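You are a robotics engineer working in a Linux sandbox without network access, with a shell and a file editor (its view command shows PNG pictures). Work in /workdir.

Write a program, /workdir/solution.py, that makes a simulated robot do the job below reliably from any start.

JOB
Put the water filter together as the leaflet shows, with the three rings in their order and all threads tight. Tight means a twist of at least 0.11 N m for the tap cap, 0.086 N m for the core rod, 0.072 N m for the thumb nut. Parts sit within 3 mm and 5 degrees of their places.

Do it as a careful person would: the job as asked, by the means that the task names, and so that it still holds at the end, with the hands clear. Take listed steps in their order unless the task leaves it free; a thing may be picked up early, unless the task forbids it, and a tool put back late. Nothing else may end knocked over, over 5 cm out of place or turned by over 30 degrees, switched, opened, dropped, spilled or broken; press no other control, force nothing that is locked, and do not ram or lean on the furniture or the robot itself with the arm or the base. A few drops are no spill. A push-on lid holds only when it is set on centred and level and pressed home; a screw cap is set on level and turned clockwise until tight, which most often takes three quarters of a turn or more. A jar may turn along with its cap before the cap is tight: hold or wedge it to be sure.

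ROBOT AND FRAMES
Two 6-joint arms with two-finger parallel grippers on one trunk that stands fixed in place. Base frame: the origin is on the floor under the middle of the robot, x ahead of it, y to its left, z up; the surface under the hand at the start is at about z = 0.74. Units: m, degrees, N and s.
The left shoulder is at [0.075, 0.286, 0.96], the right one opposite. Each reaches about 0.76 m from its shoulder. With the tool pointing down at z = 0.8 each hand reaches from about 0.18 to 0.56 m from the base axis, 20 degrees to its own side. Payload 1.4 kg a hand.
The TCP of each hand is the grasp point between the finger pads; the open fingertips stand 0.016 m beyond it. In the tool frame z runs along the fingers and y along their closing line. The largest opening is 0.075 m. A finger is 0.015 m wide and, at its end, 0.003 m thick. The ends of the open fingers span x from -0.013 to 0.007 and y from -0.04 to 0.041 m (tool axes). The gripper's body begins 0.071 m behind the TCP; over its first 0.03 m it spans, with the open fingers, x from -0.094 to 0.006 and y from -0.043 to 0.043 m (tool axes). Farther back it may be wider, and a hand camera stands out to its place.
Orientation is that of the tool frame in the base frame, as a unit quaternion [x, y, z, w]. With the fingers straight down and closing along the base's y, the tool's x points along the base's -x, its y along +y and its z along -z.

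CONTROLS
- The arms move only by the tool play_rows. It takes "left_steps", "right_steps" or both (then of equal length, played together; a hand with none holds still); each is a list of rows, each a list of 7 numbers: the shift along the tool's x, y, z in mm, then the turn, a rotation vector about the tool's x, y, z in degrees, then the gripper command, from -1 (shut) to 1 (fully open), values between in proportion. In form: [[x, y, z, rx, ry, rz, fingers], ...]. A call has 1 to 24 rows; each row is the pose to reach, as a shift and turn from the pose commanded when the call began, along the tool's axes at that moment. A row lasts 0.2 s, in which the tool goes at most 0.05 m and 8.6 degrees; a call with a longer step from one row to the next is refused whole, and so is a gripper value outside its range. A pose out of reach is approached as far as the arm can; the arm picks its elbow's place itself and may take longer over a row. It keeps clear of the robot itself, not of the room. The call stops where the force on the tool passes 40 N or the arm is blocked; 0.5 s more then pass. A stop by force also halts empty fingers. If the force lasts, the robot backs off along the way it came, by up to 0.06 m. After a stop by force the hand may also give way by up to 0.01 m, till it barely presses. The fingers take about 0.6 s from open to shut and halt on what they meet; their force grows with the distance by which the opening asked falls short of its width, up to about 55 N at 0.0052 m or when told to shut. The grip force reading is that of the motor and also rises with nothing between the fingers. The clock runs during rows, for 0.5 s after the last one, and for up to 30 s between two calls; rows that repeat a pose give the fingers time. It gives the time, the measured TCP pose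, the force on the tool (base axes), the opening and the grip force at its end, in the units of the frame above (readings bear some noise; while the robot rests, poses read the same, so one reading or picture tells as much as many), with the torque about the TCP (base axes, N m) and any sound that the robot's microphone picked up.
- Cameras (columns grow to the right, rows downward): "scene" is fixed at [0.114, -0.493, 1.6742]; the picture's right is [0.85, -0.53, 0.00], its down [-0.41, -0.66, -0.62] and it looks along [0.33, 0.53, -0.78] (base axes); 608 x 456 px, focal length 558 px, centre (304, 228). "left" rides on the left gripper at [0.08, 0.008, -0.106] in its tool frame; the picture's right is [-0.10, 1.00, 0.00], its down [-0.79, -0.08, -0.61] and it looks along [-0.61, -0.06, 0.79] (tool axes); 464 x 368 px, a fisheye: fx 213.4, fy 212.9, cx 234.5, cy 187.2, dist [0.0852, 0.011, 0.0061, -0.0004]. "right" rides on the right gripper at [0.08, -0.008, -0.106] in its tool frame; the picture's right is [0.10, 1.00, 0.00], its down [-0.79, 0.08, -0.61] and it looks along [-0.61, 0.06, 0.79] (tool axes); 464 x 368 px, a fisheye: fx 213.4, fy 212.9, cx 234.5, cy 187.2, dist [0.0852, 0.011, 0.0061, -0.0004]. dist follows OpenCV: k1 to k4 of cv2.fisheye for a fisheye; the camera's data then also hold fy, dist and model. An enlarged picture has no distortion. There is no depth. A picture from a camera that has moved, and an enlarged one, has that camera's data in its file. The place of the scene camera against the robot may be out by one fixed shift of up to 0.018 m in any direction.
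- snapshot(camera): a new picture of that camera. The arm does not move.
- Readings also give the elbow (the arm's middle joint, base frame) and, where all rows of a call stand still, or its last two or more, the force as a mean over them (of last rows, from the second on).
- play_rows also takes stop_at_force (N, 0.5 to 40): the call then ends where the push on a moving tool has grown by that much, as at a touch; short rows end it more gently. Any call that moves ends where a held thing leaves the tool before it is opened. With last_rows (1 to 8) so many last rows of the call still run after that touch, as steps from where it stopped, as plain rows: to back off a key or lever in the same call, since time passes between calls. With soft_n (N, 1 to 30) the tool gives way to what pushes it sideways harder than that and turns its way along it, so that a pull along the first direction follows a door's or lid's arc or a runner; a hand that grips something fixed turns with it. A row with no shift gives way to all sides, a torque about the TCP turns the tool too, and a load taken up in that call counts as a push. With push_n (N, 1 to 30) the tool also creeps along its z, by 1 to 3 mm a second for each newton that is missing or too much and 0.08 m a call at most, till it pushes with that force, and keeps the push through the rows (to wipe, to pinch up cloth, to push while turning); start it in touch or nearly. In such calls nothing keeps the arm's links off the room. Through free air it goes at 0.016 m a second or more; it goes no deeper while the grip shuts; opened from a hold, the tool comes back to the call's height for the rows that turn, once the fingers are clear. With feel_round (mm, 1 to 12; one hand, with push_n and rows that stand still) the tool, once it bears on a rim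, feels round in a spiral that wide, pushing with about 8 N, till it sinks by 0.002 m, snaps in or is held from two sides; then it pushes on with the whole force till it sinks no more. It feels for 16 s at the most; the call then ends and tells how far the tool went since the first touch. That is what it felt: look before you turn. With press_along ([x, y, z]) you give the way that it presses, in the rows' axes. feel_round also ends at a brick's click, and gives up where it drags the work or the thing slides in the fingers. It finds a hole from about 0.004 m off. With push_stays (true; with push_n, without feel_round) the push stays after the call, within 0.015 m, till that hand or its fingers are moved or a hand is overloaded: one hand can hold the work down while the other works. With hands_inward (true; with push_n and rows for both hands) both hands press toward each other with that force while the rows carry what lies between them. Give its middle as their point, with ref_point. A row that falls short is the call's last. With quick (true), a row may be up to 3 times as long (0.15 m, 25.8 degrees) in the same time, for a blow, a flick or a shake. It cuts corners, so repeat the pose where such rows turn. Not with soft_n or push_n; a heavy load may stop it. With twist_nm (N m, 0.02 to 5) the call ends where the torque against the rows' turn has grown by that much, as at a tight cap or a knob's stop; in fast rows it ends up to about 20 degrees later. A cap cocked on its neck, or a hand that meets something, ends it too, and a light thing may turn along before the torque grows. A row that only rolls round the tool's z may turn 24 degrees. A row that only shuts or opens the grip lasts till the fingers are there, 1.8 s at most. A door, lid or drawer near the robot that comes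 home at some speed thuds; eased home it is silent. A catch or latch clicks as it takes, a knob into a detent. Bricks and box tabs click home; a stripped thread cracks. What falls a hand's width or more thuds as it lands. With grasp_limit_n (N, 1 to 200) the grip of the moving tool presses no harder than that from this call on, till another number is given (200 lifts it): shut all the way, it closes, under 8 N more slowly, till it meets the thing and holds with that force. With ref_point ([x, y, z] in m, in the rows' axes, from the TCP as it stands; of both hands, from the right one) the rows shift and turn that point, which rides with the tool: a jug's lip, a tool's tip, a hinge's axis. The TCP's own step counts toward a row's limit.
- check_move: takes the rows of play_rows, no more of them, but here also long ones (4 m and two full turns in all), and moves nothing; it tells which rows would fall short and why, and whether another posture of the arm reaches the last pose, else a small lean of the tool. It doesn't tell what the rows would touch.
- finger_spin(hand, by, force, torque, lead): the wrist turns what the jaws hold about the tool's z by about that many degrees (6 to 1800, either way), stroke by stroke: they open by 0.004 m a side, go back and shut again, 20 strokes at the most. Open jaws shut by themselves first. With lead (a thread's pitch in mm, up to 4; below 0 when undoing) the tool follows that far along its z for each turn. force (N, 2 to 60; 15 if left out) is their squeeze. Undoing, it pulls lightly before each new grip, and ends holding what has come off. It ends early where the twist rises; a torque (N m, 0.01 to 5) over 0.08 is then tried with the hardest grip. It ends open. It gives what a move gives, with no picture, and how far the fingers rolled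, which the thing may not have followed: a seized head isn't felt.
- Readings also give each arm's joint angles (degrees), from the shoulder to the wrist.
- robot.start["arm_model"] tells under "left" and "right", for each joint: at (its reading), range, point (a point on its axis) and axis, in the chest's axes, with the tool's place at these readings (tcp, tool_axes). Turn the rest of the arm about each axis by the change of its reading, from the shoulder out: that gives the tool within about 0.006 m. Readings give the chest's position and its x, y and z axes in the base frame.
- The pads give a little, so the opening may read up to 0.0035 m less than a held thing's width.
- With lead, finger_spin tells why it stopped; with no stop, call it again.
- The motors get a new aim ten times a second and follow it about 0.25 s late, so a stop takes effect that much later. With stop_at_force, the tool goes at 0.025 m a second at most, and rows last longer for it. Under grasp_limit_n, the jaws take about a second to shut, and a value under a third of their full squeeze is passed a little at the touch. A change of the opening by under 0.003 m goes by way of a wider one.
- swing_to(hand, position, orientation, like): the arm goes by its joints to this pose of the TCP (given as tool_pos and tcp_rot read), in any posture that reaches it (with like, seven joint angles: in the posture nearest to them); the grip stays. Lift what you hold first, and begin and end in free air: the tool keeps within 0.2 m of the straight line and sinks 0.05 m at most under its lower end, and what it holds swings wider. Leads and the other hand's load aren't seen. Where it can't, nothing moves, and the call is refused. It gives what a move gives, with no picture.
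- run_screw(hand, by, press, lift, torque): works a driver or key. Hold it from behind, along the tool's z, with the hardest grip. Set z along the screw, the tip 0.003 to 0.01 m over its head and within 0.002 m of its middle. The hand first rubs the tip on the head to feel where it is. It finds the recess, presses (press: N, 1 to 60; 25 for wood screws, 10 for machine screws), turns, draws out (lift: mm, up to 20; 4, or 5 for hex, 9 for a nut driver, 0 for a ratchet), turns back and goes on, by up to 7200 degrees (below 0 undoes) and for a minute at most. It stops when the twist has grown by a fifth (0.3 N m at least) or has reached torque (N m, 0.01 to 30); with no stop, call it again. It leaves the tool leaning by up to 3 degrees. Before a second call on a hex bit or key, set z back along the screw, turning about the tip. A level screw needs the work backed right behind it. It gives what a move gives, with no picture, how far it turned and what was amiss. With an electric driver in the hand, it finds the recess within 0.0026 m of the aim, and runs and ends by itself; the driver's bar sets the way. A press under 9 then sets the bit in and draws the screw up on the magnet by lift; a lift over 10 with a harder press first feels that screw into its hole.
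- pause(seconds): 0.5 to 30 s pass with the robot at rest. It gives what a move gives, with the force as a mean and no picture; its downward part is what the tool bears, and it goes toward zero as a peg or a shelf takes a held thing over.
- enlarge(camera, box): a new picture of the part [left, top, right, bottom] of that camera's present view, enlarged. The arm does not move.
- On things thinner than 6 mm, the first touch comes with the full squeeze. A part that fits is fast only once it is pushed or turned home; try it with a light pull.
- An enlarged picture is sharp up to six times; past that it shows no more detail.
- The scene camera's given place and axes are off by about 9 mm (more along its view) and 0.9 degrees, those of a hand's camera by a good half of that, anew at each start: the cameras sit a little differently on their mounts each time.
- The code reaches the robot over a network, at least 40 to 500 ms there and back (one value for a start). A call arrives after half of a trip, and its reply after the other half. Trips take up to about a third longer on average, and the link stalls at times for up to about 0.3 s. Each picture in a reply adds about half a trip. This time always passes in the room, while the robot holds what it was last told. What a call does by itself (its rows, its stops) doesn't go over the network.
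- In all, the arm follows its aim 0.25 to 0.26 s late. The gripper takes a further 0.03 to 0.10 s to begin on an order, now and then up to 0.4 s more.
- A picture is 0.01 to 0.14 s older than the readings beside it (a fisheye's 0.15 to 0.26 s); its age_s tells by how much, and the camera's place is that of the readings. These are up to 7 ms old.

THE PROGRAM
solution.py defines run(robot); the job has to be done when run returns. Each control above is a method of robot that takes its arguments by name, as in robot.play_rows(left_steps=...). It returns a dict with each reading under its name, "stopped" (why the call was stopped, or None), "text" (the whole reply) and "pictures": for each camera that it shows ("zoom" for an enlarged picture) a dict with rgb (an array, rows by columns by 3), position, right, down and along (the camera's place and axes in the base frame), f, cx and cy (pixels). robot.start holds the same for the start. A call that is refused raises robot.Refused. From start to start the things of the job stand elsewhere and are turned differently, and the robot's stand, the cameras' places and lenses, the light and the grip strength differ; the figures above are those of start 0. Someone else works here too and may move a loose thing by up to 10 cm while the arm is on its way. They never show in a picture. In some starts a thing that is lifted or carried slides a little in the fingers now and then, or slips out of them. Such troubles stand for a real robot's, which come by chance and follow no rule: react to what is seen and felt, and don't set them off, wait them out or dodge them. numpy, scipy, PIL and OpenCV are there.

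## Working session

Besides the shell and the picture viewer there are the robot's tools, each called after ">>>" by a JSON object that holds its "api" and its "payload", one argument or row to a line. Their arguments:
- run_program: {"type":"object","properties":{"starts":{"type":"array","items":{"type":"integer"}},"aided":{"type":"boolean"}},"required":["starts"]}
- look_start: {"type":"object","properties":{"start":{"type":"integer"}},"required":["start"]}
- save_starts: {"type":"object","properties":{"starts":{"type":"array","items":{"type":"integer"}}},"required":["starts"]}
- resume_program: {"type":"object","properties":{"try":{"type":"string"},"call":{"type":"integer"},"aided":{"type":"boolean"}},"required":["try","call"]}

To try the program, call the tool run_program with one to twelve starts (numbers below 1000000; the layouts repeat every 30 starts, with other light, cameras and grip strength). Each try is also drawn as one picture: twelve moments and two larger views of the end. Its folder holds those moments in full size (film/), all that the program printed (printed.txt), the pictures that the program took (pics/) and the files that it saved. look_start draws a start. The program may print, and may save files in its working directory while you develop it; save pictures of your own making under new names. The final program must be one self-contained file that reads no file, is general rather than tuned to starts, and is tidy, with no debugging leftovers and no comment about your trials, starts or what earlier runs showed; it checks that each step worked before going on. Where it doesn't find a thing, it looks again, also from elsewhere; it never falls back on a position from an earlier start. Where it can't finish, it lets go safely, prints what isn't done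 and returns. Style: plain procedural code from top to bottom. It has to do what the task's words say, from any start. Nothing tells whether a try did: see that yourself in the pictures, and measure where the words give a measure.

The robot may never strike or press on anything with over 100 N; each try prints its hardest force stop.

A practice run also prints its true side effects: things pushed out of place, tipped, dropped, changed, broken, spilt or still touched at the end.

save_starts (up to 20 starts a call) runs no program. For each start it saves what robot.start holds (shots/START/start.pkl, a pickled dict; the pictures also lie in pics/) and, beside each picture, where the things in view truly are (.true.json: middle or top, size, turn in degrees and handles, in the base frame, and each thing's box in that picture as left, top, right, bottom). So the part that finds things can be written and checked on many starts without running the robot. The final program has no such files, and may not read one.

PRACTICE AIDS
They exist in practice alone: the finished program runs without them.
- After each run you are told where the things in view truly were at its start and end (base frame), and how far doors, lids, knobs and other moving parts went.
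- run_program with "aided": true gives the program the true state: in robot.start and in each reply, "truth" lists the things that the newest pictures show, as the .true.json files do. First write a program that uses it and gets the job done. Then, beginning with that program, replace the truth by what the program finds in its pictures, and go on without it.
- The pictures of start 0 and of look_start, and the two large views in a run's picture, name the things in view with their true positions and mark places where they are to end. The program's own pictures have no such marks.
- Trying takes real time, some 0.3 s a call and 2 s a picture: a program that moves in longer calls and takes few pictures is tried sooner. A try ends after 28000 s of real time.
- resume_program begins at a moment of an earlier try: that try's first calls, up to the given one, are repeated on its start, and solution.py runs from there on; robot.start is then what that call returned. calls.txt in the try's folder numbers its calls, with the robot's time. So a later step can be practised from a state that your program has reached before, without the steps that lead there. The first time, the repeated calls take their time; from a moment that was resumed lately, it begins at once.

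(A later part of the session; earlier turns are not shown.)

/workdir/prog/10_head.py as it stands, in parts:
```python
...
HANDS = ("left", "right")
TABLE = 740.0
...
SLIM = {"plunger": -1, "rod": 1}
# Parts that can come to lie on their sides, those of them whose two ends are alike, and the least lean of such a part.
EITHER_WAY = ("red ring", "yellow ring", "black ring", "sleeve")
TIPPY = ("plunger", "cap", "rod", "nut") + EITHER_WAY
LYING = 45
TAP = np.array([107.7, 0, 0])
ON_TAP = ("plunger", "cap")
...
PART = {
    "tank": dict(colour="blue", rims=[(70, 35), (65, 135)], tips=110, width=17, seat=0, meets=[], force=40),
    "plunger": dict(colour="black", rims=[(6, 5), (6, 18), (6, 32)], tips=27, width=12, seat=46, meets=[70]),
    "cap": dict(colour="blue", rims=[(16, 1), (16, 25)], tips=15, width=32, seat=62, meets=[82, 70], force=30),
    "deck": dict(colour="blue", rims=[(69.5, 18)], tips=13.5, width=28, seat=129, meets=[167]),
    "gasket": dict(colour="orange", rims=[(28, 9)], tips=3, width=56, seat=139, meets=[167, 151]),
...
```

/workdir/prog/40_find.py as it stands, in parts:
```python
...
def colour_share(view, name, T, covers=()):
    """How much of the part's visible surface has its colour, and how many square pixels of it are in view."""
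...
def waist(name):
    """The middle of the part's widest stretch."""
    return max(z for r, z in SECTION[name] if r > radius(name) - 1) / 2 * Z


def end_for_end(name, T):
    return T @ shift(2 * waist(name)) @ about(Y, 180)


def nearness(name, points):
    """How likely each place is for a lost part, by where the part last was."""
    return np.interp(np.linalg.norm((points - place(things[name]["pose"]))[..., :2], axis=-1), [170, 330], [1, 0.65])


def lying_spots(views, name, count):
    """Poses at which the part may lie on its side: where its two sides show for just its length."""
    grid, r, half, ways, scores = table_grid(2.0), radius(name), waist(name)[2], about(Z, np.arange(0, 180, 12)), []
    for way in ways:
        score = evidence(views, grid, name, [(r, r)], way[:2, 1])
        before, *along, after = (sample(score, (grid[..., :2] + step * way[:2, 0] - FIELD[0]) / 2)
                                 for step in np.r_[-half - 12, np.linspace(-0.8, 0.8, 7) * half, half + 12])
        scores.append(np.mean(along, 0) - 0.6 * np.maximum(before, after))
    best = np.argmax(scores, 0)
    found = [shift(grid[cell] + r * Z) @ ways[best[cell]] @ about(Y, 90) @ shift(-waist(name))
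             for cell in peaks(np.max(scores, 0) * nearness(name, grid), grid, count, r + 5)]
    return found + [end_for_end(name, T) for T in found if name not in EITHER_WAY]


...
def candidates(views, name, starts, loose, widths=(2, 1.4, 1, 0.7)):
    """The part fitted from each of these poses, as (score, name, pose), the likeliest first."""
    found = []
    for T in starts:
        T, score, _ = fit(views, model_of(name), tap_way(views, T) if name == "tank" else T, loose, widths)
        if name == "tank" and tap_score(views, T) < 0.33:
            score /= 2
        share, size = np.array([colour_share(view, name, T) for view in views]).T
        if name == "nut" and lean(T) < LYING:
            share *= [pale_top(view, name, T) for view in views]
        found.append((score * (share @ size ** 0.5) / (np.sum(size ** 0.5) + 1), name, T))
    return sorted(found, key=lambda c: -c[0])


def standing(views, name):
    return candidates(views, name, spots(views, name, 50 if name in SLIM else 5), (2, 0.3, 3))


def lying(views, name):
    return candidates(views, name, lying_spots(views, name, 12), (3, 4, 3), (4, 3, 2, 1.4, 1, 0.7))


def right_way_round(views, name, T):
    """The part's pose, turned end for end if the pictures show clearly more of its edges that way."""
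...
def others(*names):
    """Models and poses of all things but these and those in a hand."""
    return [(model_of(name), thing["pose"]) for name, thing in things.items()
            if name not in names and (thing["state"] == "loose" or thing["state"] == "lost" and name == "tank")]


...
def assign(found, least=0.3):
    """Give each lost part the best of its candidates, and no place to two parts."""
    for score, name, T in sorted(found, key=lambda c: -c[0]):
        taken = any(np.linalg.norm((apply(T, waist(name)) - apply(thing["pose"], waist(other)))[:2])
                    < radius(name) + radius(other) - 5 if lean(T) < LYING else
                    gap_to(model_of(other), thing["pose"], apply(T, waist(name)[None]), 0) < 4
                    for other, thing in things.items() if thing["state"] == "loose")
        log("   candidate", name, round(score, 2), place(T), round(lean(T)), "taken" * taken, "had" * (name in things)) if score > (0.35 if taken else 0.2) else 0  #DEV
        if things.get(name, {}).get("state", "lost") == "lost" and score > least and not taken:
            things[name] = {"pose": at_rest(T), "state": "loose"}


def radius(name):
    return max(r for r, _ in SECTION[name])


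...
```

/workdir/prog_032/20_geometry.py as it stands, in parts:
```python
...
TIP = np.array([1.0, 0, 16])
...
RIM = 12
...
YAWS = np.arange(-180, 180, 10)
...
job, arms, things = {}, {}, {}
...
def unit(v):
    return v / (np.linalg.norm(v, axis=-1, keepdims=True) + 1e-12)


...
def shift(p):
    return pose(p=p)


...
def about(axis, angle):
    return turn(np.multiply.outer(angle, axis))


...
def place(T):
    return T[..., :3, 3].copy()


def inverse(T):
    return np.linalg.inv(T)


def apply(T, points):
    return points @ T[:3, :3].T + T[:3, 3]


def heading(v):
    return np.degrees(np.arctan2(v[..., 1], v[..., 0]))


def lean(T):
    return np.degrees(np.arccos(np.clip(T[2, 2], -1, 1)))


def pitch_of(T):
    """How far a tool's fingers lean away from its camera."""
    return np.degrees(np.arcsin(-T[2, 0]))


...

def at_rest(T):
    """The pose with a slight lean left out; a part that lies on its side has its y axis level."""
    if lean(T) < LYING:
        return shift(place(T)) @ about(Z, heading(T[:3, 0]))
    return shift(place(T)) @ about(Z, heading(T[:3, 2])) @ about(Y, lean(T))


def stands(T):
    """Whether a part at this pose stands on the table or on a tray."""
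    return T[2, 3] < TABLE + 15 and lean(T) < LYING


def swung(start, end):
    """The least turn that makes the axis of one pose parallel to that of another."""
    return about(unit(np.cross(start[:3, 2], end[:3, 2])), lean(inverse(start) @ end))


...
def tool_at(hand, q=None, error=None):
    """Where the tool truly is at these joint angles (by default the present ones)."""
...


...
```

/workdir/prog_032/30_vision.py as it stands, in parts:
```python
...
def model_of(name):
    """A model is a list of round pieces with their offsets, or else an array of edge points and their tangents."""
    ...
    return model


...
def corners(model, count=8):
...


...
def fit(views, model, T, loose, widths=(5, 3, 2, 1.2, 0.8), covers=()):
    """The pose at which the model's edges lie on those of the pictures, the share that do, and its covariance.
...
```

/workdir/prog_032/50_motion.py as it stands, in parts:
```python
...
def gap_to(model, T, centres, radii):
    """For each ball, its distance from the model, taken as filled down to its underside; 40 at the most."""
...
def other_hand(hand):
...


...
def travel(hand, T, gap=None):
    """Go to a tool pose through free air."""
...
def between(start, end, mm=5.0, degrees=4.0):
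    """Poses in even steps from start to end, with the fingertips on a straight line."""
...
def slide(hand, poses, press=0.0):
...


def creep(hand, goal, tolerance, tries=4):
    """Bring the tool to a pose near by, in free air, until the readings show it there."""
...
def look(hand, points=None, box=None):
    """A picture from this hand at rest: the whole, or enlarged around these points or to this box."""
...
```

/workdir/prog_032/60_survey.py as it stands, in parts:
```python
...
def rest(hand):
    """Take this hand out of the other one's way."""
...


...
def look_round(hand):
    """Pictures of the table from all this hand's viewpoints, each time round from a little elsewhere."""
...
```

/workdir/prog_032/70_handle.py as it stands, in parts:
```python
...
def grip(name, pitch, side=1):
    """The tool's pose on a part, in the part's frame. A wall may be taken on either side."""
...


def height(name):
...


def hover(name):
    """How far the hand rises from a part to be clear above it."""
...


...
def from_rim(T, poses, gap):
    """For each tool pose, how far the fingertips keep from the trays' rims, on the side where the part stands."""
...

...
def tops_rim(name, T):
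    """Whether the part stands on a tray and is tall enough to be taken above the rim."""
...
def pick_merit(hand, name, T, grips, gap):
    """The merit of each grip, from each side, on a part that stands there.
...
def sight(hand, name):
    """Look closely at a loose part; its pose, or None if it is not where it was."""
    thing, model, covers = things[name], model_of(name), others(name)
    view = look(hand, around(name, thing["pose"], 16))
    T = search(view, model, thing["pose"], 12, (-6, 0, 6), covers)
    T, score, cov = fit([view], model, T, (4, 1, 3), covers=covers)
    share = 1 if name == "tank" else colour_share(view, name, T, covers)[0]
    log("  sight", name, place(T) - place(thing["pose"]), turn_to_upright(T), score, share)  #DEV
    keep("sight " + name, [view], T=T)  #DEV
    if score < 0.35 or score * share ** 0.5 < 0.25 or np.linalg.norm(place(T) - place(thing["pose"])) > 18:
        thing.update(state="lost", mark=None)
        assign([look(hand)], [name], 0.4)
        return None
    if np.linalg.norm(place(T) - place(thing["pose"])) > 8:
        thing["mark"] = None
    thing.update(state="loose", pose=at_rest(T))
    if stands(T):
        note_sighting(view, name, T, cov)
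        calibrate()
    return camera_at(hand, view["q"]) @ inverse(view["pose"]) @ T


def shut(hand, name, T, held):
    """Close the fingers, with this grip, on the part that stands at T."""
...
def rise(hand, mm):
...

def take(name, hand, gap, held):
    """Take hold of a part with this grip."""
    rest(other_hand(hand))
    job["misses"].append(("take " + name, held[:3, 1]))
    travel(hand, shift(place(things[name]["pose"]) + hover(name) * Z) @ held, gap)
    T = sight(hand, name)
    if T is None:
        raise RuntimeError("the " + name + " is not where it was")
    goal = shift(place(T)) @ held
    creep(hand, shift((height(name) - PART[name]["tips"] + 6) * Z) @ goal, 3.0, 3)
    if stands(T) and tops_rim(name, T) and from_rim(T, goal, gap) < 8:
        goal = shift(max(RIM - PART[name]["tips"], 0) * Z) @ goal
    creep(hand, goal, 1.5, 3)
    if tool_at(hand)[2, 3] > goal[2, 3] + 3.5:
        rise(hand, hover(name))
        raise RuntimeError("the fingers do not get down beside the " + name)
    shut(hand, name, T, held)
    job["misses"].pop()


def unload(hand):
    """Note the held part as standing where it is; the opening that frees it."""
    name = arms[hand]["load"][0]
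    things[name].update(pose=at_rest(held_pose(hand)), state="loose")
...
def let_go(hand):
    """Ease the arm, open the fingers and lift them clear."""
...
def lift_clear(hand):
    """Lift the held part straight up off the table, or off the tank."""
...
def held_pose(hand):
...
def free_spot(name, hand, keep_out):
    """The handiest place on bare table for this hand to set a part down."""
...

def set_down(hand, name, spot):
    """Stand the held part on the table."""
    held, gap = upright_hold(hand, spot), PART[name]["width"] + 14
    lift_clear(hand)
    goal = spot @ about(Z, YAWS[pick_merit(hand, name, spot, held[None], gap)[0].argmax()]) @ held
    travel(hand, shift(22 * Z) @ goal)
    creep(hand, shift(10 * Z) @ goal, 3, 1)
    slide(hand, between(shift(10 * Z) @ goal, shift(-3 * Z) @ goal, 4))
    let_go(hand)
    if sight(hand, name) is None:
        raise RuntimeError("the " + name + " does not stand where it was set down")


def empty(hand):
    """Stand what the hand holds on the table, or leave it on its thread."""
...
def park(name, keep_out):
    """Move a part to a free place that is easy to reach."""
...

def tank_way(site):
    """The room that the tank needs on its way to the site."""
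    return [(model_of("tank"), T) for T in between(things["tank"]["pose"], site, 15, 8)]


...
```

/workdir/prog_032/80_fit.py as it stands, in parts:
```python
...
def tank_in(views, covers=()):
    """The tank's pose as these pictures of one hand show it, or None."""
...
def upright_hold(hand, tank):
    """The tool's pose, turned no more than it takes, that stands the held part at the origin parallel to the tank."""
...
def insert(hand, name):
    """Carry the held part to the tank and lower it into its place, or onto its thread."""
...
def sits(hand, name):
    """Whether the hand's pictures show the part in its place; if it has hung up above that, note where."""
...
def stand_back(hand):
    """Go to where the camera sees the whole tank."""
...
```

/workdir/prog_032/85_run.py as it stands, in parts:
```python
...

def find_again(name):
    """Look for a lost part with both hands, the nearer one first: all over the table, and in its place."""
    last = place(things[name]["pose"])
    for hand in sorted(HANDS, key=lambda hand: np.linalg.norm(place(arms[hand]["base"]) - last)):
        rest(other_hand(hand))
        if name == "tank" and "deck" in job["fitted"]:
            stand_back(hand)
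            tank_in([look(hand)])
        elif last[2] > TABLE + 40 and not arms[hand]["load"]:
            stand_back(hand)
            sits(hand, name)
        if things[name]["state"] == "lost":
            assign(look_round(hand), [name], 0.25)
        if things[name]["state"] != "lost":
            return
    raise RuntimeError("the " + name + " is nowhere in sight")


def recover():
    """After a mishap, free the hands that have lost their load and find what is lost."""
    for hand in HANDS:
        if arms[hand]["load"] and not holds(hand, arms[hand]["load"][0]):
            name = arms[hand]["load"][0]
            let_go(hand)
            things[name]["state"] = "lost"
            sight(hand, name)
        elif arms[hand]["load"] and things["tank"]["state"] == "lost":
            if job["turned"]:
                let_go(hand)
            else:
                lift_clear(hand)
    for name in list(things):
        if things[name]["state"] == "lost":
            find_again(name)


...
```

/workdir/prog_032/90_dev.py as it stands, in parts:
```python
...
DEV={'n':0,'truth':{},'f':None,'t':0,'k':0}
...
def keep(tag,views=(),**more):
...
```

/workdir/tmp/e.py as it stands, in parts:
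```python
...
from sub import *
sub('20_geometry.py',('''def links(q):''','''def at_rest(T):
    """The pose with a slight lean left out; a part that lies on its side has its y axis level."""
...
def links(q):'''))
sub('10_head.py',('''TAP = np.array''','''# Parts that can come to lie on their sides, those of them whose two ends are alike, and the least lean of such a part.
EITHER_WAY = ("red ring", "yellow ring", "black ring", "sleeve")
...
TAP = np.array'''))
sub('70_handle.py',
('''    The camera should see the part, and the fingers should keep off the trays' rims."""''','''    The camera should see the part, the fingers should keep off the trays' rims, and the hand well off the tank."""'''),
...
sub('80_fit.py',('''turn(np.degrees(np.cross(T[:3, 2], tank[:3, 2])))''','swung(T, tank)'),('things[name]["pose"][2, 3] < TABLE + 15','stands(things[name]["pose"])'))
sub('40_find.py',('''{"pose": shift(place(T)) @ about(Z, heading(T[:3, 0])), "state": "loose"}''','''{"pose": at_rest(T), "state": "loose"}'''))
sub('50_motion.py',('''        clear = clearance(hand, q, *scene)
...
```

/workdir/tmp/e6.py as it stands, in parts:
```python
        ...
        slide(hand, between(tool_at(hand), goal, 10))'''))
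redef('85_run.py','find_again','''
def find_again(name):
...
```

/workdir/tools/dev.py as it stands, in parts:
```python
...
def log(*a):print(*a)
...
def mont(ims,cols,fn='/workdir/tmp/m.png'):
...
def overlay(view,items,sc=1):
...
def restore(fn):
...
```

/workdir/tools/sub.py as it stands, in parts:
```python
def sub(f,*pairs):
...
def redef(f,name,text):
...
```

```bash
cd /workdir && python - <<'E'
import sys;sys.path.insert(0,'tools')
from sub import *
sub('10_head.py',
('''# Parts that can come to lie on their sides, those of them whose two ends are alike, and the least lean of such a part.
EITHER_WAY = ("red ring", "yellow ring", "black ring", "sleeve")
TIPPY = ("plunger", "cap", "rod", "nut") + EITHER_WAY
LYING = 45
''','''# Parts that can fall over and be stood up again: those whose two ends differ, and all of them.
ONE_WAY = ("plunger", "cap", "rod", "nut")
TIPPY = ONE_WAY + ("red ring", "yellow ring", "black ring", "sleeve")
'''))
redef('20_geometry.py','at_rest','''
def at_rest(T):
    """The pose with a slight lean left out; a part that lies on its side has its y axis level."""
    tilt = 90 * round(lean(T) / 90)
    if tilt != 90:
        return shift(place(T)) @ about(Z, heading(T[:3, 0])) @ about(X, tilt)
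    return shift(place(T)) @ about(Z, heading(T[:3, 2])) @ about(Y, 90 if abs(lean(T) - 90) < 8 else lean(T))


def fallen(T):
    return lean(T) > 45
''')
sub('20_geometry.py',('TABLE + 15 and lean(T) < LYING','TABLE + 15 and not fallen(T)'))
sub('40_find.py',
('name == "nut" and lean(T) < LYING','name == "nut" and not fallen(T)'),
('for T in found if name not in EITHER_WAY]','for T in found if name in ONE_WAY]'),
('''        taken = any(np.linalg.norm((apply(T, waist(name)) - apply(thing["pose"], waist(other)))[:2])
                    < radius(name) + radius(other) - 5 if lean(T) < LYING else
                    gap_to(model_of(other), thing["pose"], apply(T, waist(name)[None]), 0) < 4
                    for other, thing in things.items() if thing["state"] == "loose")''',
'''        taken = any(np.linalg.norm((apply(T, waist(name)) - apply(thing["pose"], waist(other)))[:2])
                    < radius(name) + radius(other) - 5 for other, thing in things.items() if thing["state"] == "loose")'''),
('''    found = []
    for start in (T, end_for_end(name, T)):''','''    if name not in ONE_WAY:
        return T
    found = []
    for start in (T, end_for_end(name, T)):'''),
('''def radius(name):''','''def find_stray(views, name, least):
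    """Look for a lost part in these pictures; it may have fallen over."""
    found = standing(views, name) + (lying(views, name) if name in TIPPY else [])
    assign([(score * nearness(name, place(T)), name, T) for score, _, T in found], least)
    if things[name]["state"] == "loose":
        things[name]["pose"] = at_rest(right_way_round(views, name, things[name]["pose"]))


def radius(name):'''))
sub('70_handle.py',
('''        thing.update(state="lost", mark=None)
        assign([look(hand)], [name], 0.4)
        return None
    if np.linalg.norm''','''        thing.update(state="lost", mark=None)
        return None
    T = right_way_round([view], name, T)
    if np.linalg.norm'''))
redef('70_handle.py','take','''
def take(name, hand, gap, held):
    """Take hold of a part with this grip."""
    before, step = things[name]["pose"], "take " + name
    rest(other_hand(hand))
    job["misses"].append((step, held[:3, 1]))
    travel(hand, shift(place(before) + hover(name) * Z) @ held, gap)
    T = sight(hand, name)
    if T is None and stands(before) and sum(failed == step for failed, _ in job["misses"]) == 1:
        assign(standing([look(hand)], name), 0.4)
    if T is None or fallen(inverse(before) @ T):
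        raise RuntimeError("the " + name + " is not where it was")
    goal = shift(place(T)) @ swung(before, at_rest(T)) @ held
    creep(hand, shift((height(name) - PART[name]["tips"] + 6) * Z) @ goal, 3.0, 3)
    if stands(T) and tops_rim(name, T) and from_rim(T, goal, gap) < 8:
        goal = shift(max(RIM - PART[name]["tips"], 0) * Z) @ goal
    creep(hand, goal, 1.5, 3)
    if tool_at(hand)[2, 3] > goal[2, 3] + 3.5:
        rise(hand, hover(name))
        raise RuntimeError("the fingers do not get down beside the " + name)
    shut(hand, name, T, held)
    job["misses"].pop()
''')
redef('70_handle.py','set_down','''
def put_down(hand, name, goal):
    """Lower the held part onto the table with this tool pose, let go, and see that it stays there."""
    travel(hand, shift(22 * Z) @ goal)
    creep(hand, shift(10 * Z) @ goal, 3, 1)
    slide(hand, between(shift(10 * Z) @ goal, shift(-3 * Z) @ goal, 4))
    let_go(hand)
    if sight(hand, name) is None:
        raise RuntimeError("the " + name + " has not stayed where it was put down")


def set_down(hand, name, spot):
    """Stand the held part on the table; if the hand cannot hold it upright there, lay it down as it is."""
    gap, T = PART[name]["width"] + 14, held_pose(hand)
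    helds = np.array([upright_hold(hand, spot), grounded(name, T) @ inverse(T) @ tool_at(hand)])
    value = pick_merit(hand, name, spot, helds, gap) - [[0], [5]]
    i, k = np.unravel_index(value.argmax(), value.shape)
    lift_clear(hand)
    put_down(hand, name, spot @ about(Z, YAWS[k]) @ helds[i])


def grounded(name, T):
    """The part's pose, shifted so that it rests on the origin."""
    points = apply(T, corners(model_of(name)))
    return shift(-np.r_[points.mean(0)[:2], points[:, 2].min()]) @ T
''')
sub('70_handle.py',('''def tank_way(site):''','''def choose_turn(name, gap):
    """The merit, hand, grip and last tool pose that bring a fallen part nearest to upright.

    A stout part drops upright from a lean by itself. Otherwise it is laid down with its top away from the arm."""
    T, best = things[name]["pose"], (0,)
    slight = 0.35 * np.degrees(np.arctan2(radius(name), height(name) / 2)) * (name not in SLIM)
    across = about(Y, np.arange(0, 360, 5)) @ shift(min(radius(name) - 5, 6) * Z - TIP)
    grips, sides = shift(min(0.7 * height(name), 50) * Z) @ across, about(Z, YAWS)
    for hand in HANDS:
        spot = free_spot(name, hand, [])
        here = pick_merit(hand, name, T, grips, gap) - 10 * np.abs((T @ sides)[:, 2, 1])
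        able, away = np.flatnonzero(here.max(1) > -1), unit((place(spot) - place(arms[hand]["base"])) * [1, 1, 0])
        for tilt in {0, slight, -slight, 90, -90} if len(able) else ():
            end = grounded(name, about(Y, tilt))
            there = pick_merit(hand, name, spot, end @ grips[able], gap) + (sides @ end)[:, :3, 2] @ (away + 4 * Z)
            value = here[able].max(1) + there.max(1)
            i, j = value.argmax(), able[value.argmax()]
            if value[i] > best[0]:
                held = shift(-place(T)) @ T @ sides[here[j].argmax()] @ grips[j]
                best = value[i], hand, held, spot @ sides[there[i].argmax()] @ end @ grips[j]
                note = (tilt, pitch_of(held), pitch_of(best[3]), here[j].max(), there[i].max(), place(spot))  #DEV
    log("  turn", name, round(lean(T)), heading(T[:3, 2]), *best[:2], "tilt, pitches, merits", *note) if best[0] else 0  #DEV
    return best


def stand_up(name):
    """Stand a fallen part up; where a neighbour leaves the fingers no room, move that aside."""
    for hand in HANDS:
        empty(hand)
    gap, middle = PART[name]["width"] + 11, apply(things[name]["pose"], waist(name)[None])
    value, *how = choose_turn(name, gap)
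    near = {gap_to(model_of(other), thing["pose"], middle, radius(name))[0]: other for other, thing in things.items()
            if other not in (name, "tank") and thing["state"] == "loose" and stands(thing["pose"])}
    if value > 0:
        hand, held, goal = how
        take(name, hand, gap, held)
        rise(hand, hover(name))
        put_down(hand, name, goal)
    elif min(near, default=40) < 40:
        park(near[min(near)], [])
    if fallen(things[name]["pose"]):
        raise RuntimeError("the " + name + " has fallen over")


def tank_way(site):'''))
redef('85_run.py','find_again','''
def find_again(name):
    """Look for a lost part with both hands, the nearer one first: in its place, and all over the table."""
    last, views = place(things[name]["pose"]), []
    hands = sorted(HANDS, key=lambda hand: np.linalg.norm(place(arms[hand]["base"]) - last))
    for hand, least in zip(hands, (0.4, 0.25)):
        rest(other_hand(hand))
        if name == "tank" and "deck" in job["fitted"]:
            stand_back(hand)
            tank_in([look(hand)])
        elif last[2] > TABLE + 40 and not arms[hand]["load"]:
            stand_back(hand)
            sits(hand, name)
        if things[name]["state"] == "lost":
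            views += look_round(hand)
            keep("stray " + name, views)  #DEV
            find_stray(views, name, least)
        if things[name]["state"] != "lost":
            return
    raise RuntimeError("the " + name + " is nowhere in sight")
''')
sub('85_run.py',('''            find_again(name)
''','''            find_again(name)
        if things[name]["state"] == "loose" and fallen(things[name]["pose"]):
            stand_up(name)
'''),('''free the hands that have lost their load and find what is lost."""''','''free the hands that have lost their load, find what is lost and stand up what has fallen."""'''))
E
cat > tools/t_flip.py <<'E'
# right_way_round on all kept upright sightings: ratio flipped/normal
import dev
from dev import *
R={}
def lg(*a):
    if 'way round' in a[0]:R.setdefault(a[1],[]).append((round(a[3]/abs(a[2]),2),round(a[2]),f[5:-4]))
dev.log=lg
for n in ONE_WAY:
    for f in sorted(glob.glob(f'runs/{sys.argv[1]}/k*sight_{n}.pkl')):
        d=restore(f);v=d['views'][0]
        if fit([v],model_of(n),d['T'],(4,1,3),(0.8,),others(n))[1]>.35 and colour_share(v,n,d['T'],others(n))[0]>.3:right_way_round([v],n,d['T'])
    print(n,len(R[n]),np.percentile([r[0] for r in R[n]],[50,90]),sorted(R[n])[-5:],flush=True)
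E
(python tools/t_flip.py '02[345]*' > tmp/a.txt 2>&1 &  python tools/t_flip.py '03[01]*' > tmp/b.txt 2>&1; wait); cat tmp/a.txt tmp/b.txt | sed 's/np.float64//g'; cat tools/t_plan.py
```

```text
plunger 43 [0.27 0.72] [((0.72), 148, '024_start94/k0058_sight_plunger'), ((0.77), 155, '025_start139/k0056_sight_plunger'), ((0.78), 156, '024_start109/k0090_sight_plunger'), ((0.79), 161, '025_start124/k0057_sight_plunger'), ((0.84), 123, '023_start79/k0056_sight_plunger')]
cap 41 [0.71 0.74] [((0.74), 238, '023_start68/k0079_sight_cap'), ((0.75), 267, '025_start127/k0102_sight_cap'), ((0.75), 271, '023_start65/k0088_sight_cap'), ((0.75), 303, '025_start122/k0147_sight_cap'), ((0.76), 287, '023_start63/k0109_sight_cap')]
rod 35 [0.57 0.75] [((0.75), 103, '024_start106/k0266_sight_rod'), ((0.75), 132, '024_start93/k0237_sight_rod'), ((0.77), 129, '025_start120/k0296_sight_rod'), ((0.83), 74, '023_start71/k0271_sight_rod'), ((0.85), 86, '023_start63/k0279_sight_rod')]
nut 42 [1.14 1.25] [((1.25), 203, '023_start63/k0577_sight_nut'), ((1.27), 197, '025_start120/k0580_sight_nut'), ((1.3), 208, '024_start107/k0507_sight_nut'), ((1.31), 196, '023_start71/k0583_sight_nut'), ((1.32), 187, '025_start123/k0540_sight_nut')]
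plunger 33 [0.31 0.4 ] [((0.39), 166, '031_start289/k0058_sight_plunger'), ((0.4), 154, '031_start287/k0063_sight_plunger'), ((0.44), 111, '030_start152/k0072_sight_plunger'), ((0.52), 186, '030_start151/k0057_sight_plunger'), ((0.75), 154, '030_start214/k0058_sight_plunger')]
cap 26 [0.72 0.75] [((0.74), 293, '030_start219/k0055_sight_cap'), ((0.75), 266, '030_start157/k0089_sight_cap'), ((0.75), 301, '031_start272/k0197_sight_cap'), ((0.75), 309, '030_start216/k0097_sight_cap'), ((0.76), 269, '031_start121/k0096_sight_cap')]
rod 23 [0.55 0.72] [((0.7), 104, '030_start220/k0360_sight_rod'), ((0.71), 111, '030_start152/k0287_sight_rod'), ((0.72), 145, '030_start216/k0288_sight_rod'), ((0.73), 113, '030_start251/k0251_sight_rod'), ((0.74), 138, '030_start151/k0276_sight_rod')]
nut 25 [1.12 1.21] [((1.18), 223, '030_start163/k0500_sight_nut'), ((1.19), 208, '030_start219/k0068_sight_nut'), ((1.22), 198, '031_start282/k0615_sight_nut'), ((1.27), 196, '030_start214/k0567_sight_nut'), ((1.28), 209, '031_start287/k0538_sight_nut')]
# planner check on the true layouts, without motion
from dev import *
import dev
restore('runs/009_start12/k*mapped.pkl')
def layout(s,d=(0,0)):
    if s>=1000:
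        rng=np.random.default_rng(s);layout(s%20);s>=2000 and layout(s%20,(rng.uniform(-10,30),rng.choice([-180,-130,-130,80,130])-place(things['tank']['pose'])[1]));ns=['sleeve','gasket','red ring','yellow ring','black ring','cap','nut','plunger']+['plate']*(rng.random()<.1)
        for n in ns:del things[n]
        for n in ns:
            while 1:
                p=np.r_[rng.uniform(205,705),rng.uniform(-530,150 if rng.random()<.4 else 50),740.];g=ground(p[None])[0]
                if np.hypot(p[0]-75,abs(p[1])-286)>630 or abs(g)<radius(n)+2 or p[0]>place(things['tank']['pose'])[0]+150 and abs(p[1]-place(things['tank']['pose'])[1])<210:continue
                if min(np.linalg.norm((p-apply(t['pose'],at))[:2])-radius(n)-radius(pc) for b,t in things.items() for pc,at in model_of(b))>22:break
            things[n]=dict(pose=shift(p+4*Z*(g<0)),state='loose',mark=None)
        return
    TT={}
    for f in glob.glob(f'shots/{s}/pics/*.true.json'):
        for t in json.load(open(f))['things']:TT[t['name']]=t
    TT.setdefault('grey tray',dict(centre=[.48,-.156,0],size=[.25,.3]))
    for t in TT.values():t['centre']=np.add(t['centre'],[d[0]/1e3,d[1]/1e3,0])
    things.clear();job['fitted']=[];job['misses']=[]
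    for n,t in TT.items():
        if n in NM:things[NM[n]]=dict(pose=true_pose(t),state='loose',mark=None)
    g=table_grid(4);bare=np.ones(g.shape[:2],np.uint8)
    TT.setdefault('grey tray',dict(centre=[.48,-.156,0],size=[.25,.3]))
    for n in('green tray','grey tray'):
        c=np.array(TT[n]['centre'])*1000;z=np.array(TT[n]['size'])*500
        bare[(abs(g[...,0]-c[0])<z[1]+2)&(abs(g[...,1]-c[1])<z[0]+2)]=0
    k=place(things['tank']['pose']);bare[(g[...,0]>k[0]+170)&(abs(g[...,1]-k[1])<210)]=0;bare[g[...,0]<185]=0;bare[abs(g[...,1])>620]=0
    job["ground"] = 4 * (cv2.distanceTransform(bare, cv2.DIST_L2, 5) - cv2.distanceTransform(1 - bare, cv2.DIST_L2, 5))
if __name__=='__main__':
  for s in map(int,sys.argv[1:]):
    layout(s);L=[];dev.log=lambda *a:L.append(a);t=time.time()
    site=choose_site();bl=list(dict.fromkeys(in_the_way(site)+hemmed_in(site)));print(s,place(site)[:2],round(time.time()-t,1),end=' ')
    def parked(n,ko):
        P={h:free_spot(n,h,ko) for h in HANDS};v,h,*_=choose_grip(n,lambda h,_,g:pick_merit(h,n,P[h],g,PART[n]['width']+14)+(h=='right')*(1.5 if n in ON_TAP else .3));things[n]['pose']=P[h];print('PARK',n,h[0],round(v,1),place(P[h])[:2],end=' ')
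    for n in bl:parked(n,tank_way(site))
    def stop(*a):raise StopIteration
    dev.take=stop
    try:carry_tank(site)
    except StopIteration:print('tank',round(L[-1][1],1),L[-1][2][0],*L[-1][4:],end='; ')
    except RuntimeError as e:print(e)
    things['tank']['pose']=site
    for n in list(PART)[1:]:
        v,h,gap,g=choose_grip(n,fit_merit)
        if v<2.5:parked(n,[]);v,h,gap,g=choose_grip(n,fit_merit)
        if v<3.5:print(n,h[0],round(v,1),*L[-1][-4:-2],end='; ')
        if n in THREAD:
            e=swing_room(h,n,g[None])[:,0];e=e[:,(e.min(0)+e.sum(0)).argmax()];print(n,h[0],round(pitch_of(g)),'stroke',e.sum(),end='; ')
        job['fitted'].append(n);del things[n]
    print()
```

```bash
cd /workdir && cat > tmp/x.py <<'E'
import sys;sys.path.insert(0,'tools')
import dev
from dev import *
ims=[]
for f in ('023_start63/k0577_sight_nut','025_start123/k0540_sight_nut','031_start287/k0538_sight_nut'):
    d=restore('runs/'+f+'.pkl');v=d['views'][0];T=right_way_round([v],'nut',d['T'])
    ims+=[v['rgb'],overlay(v,[(model_of('nut'),d['T'])]),overlay(v,[(model_of('nut'),T)])]
mont([i[80:400,70:390] for i in ims],3)
E
python tmp/x.py
```

```text
  way round nut 202.5398187042606 253.2211874249613
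  way round nut 187.2711883215206 248.09685506969544
  way round nut 209.27710487676 267.28111389208834
```

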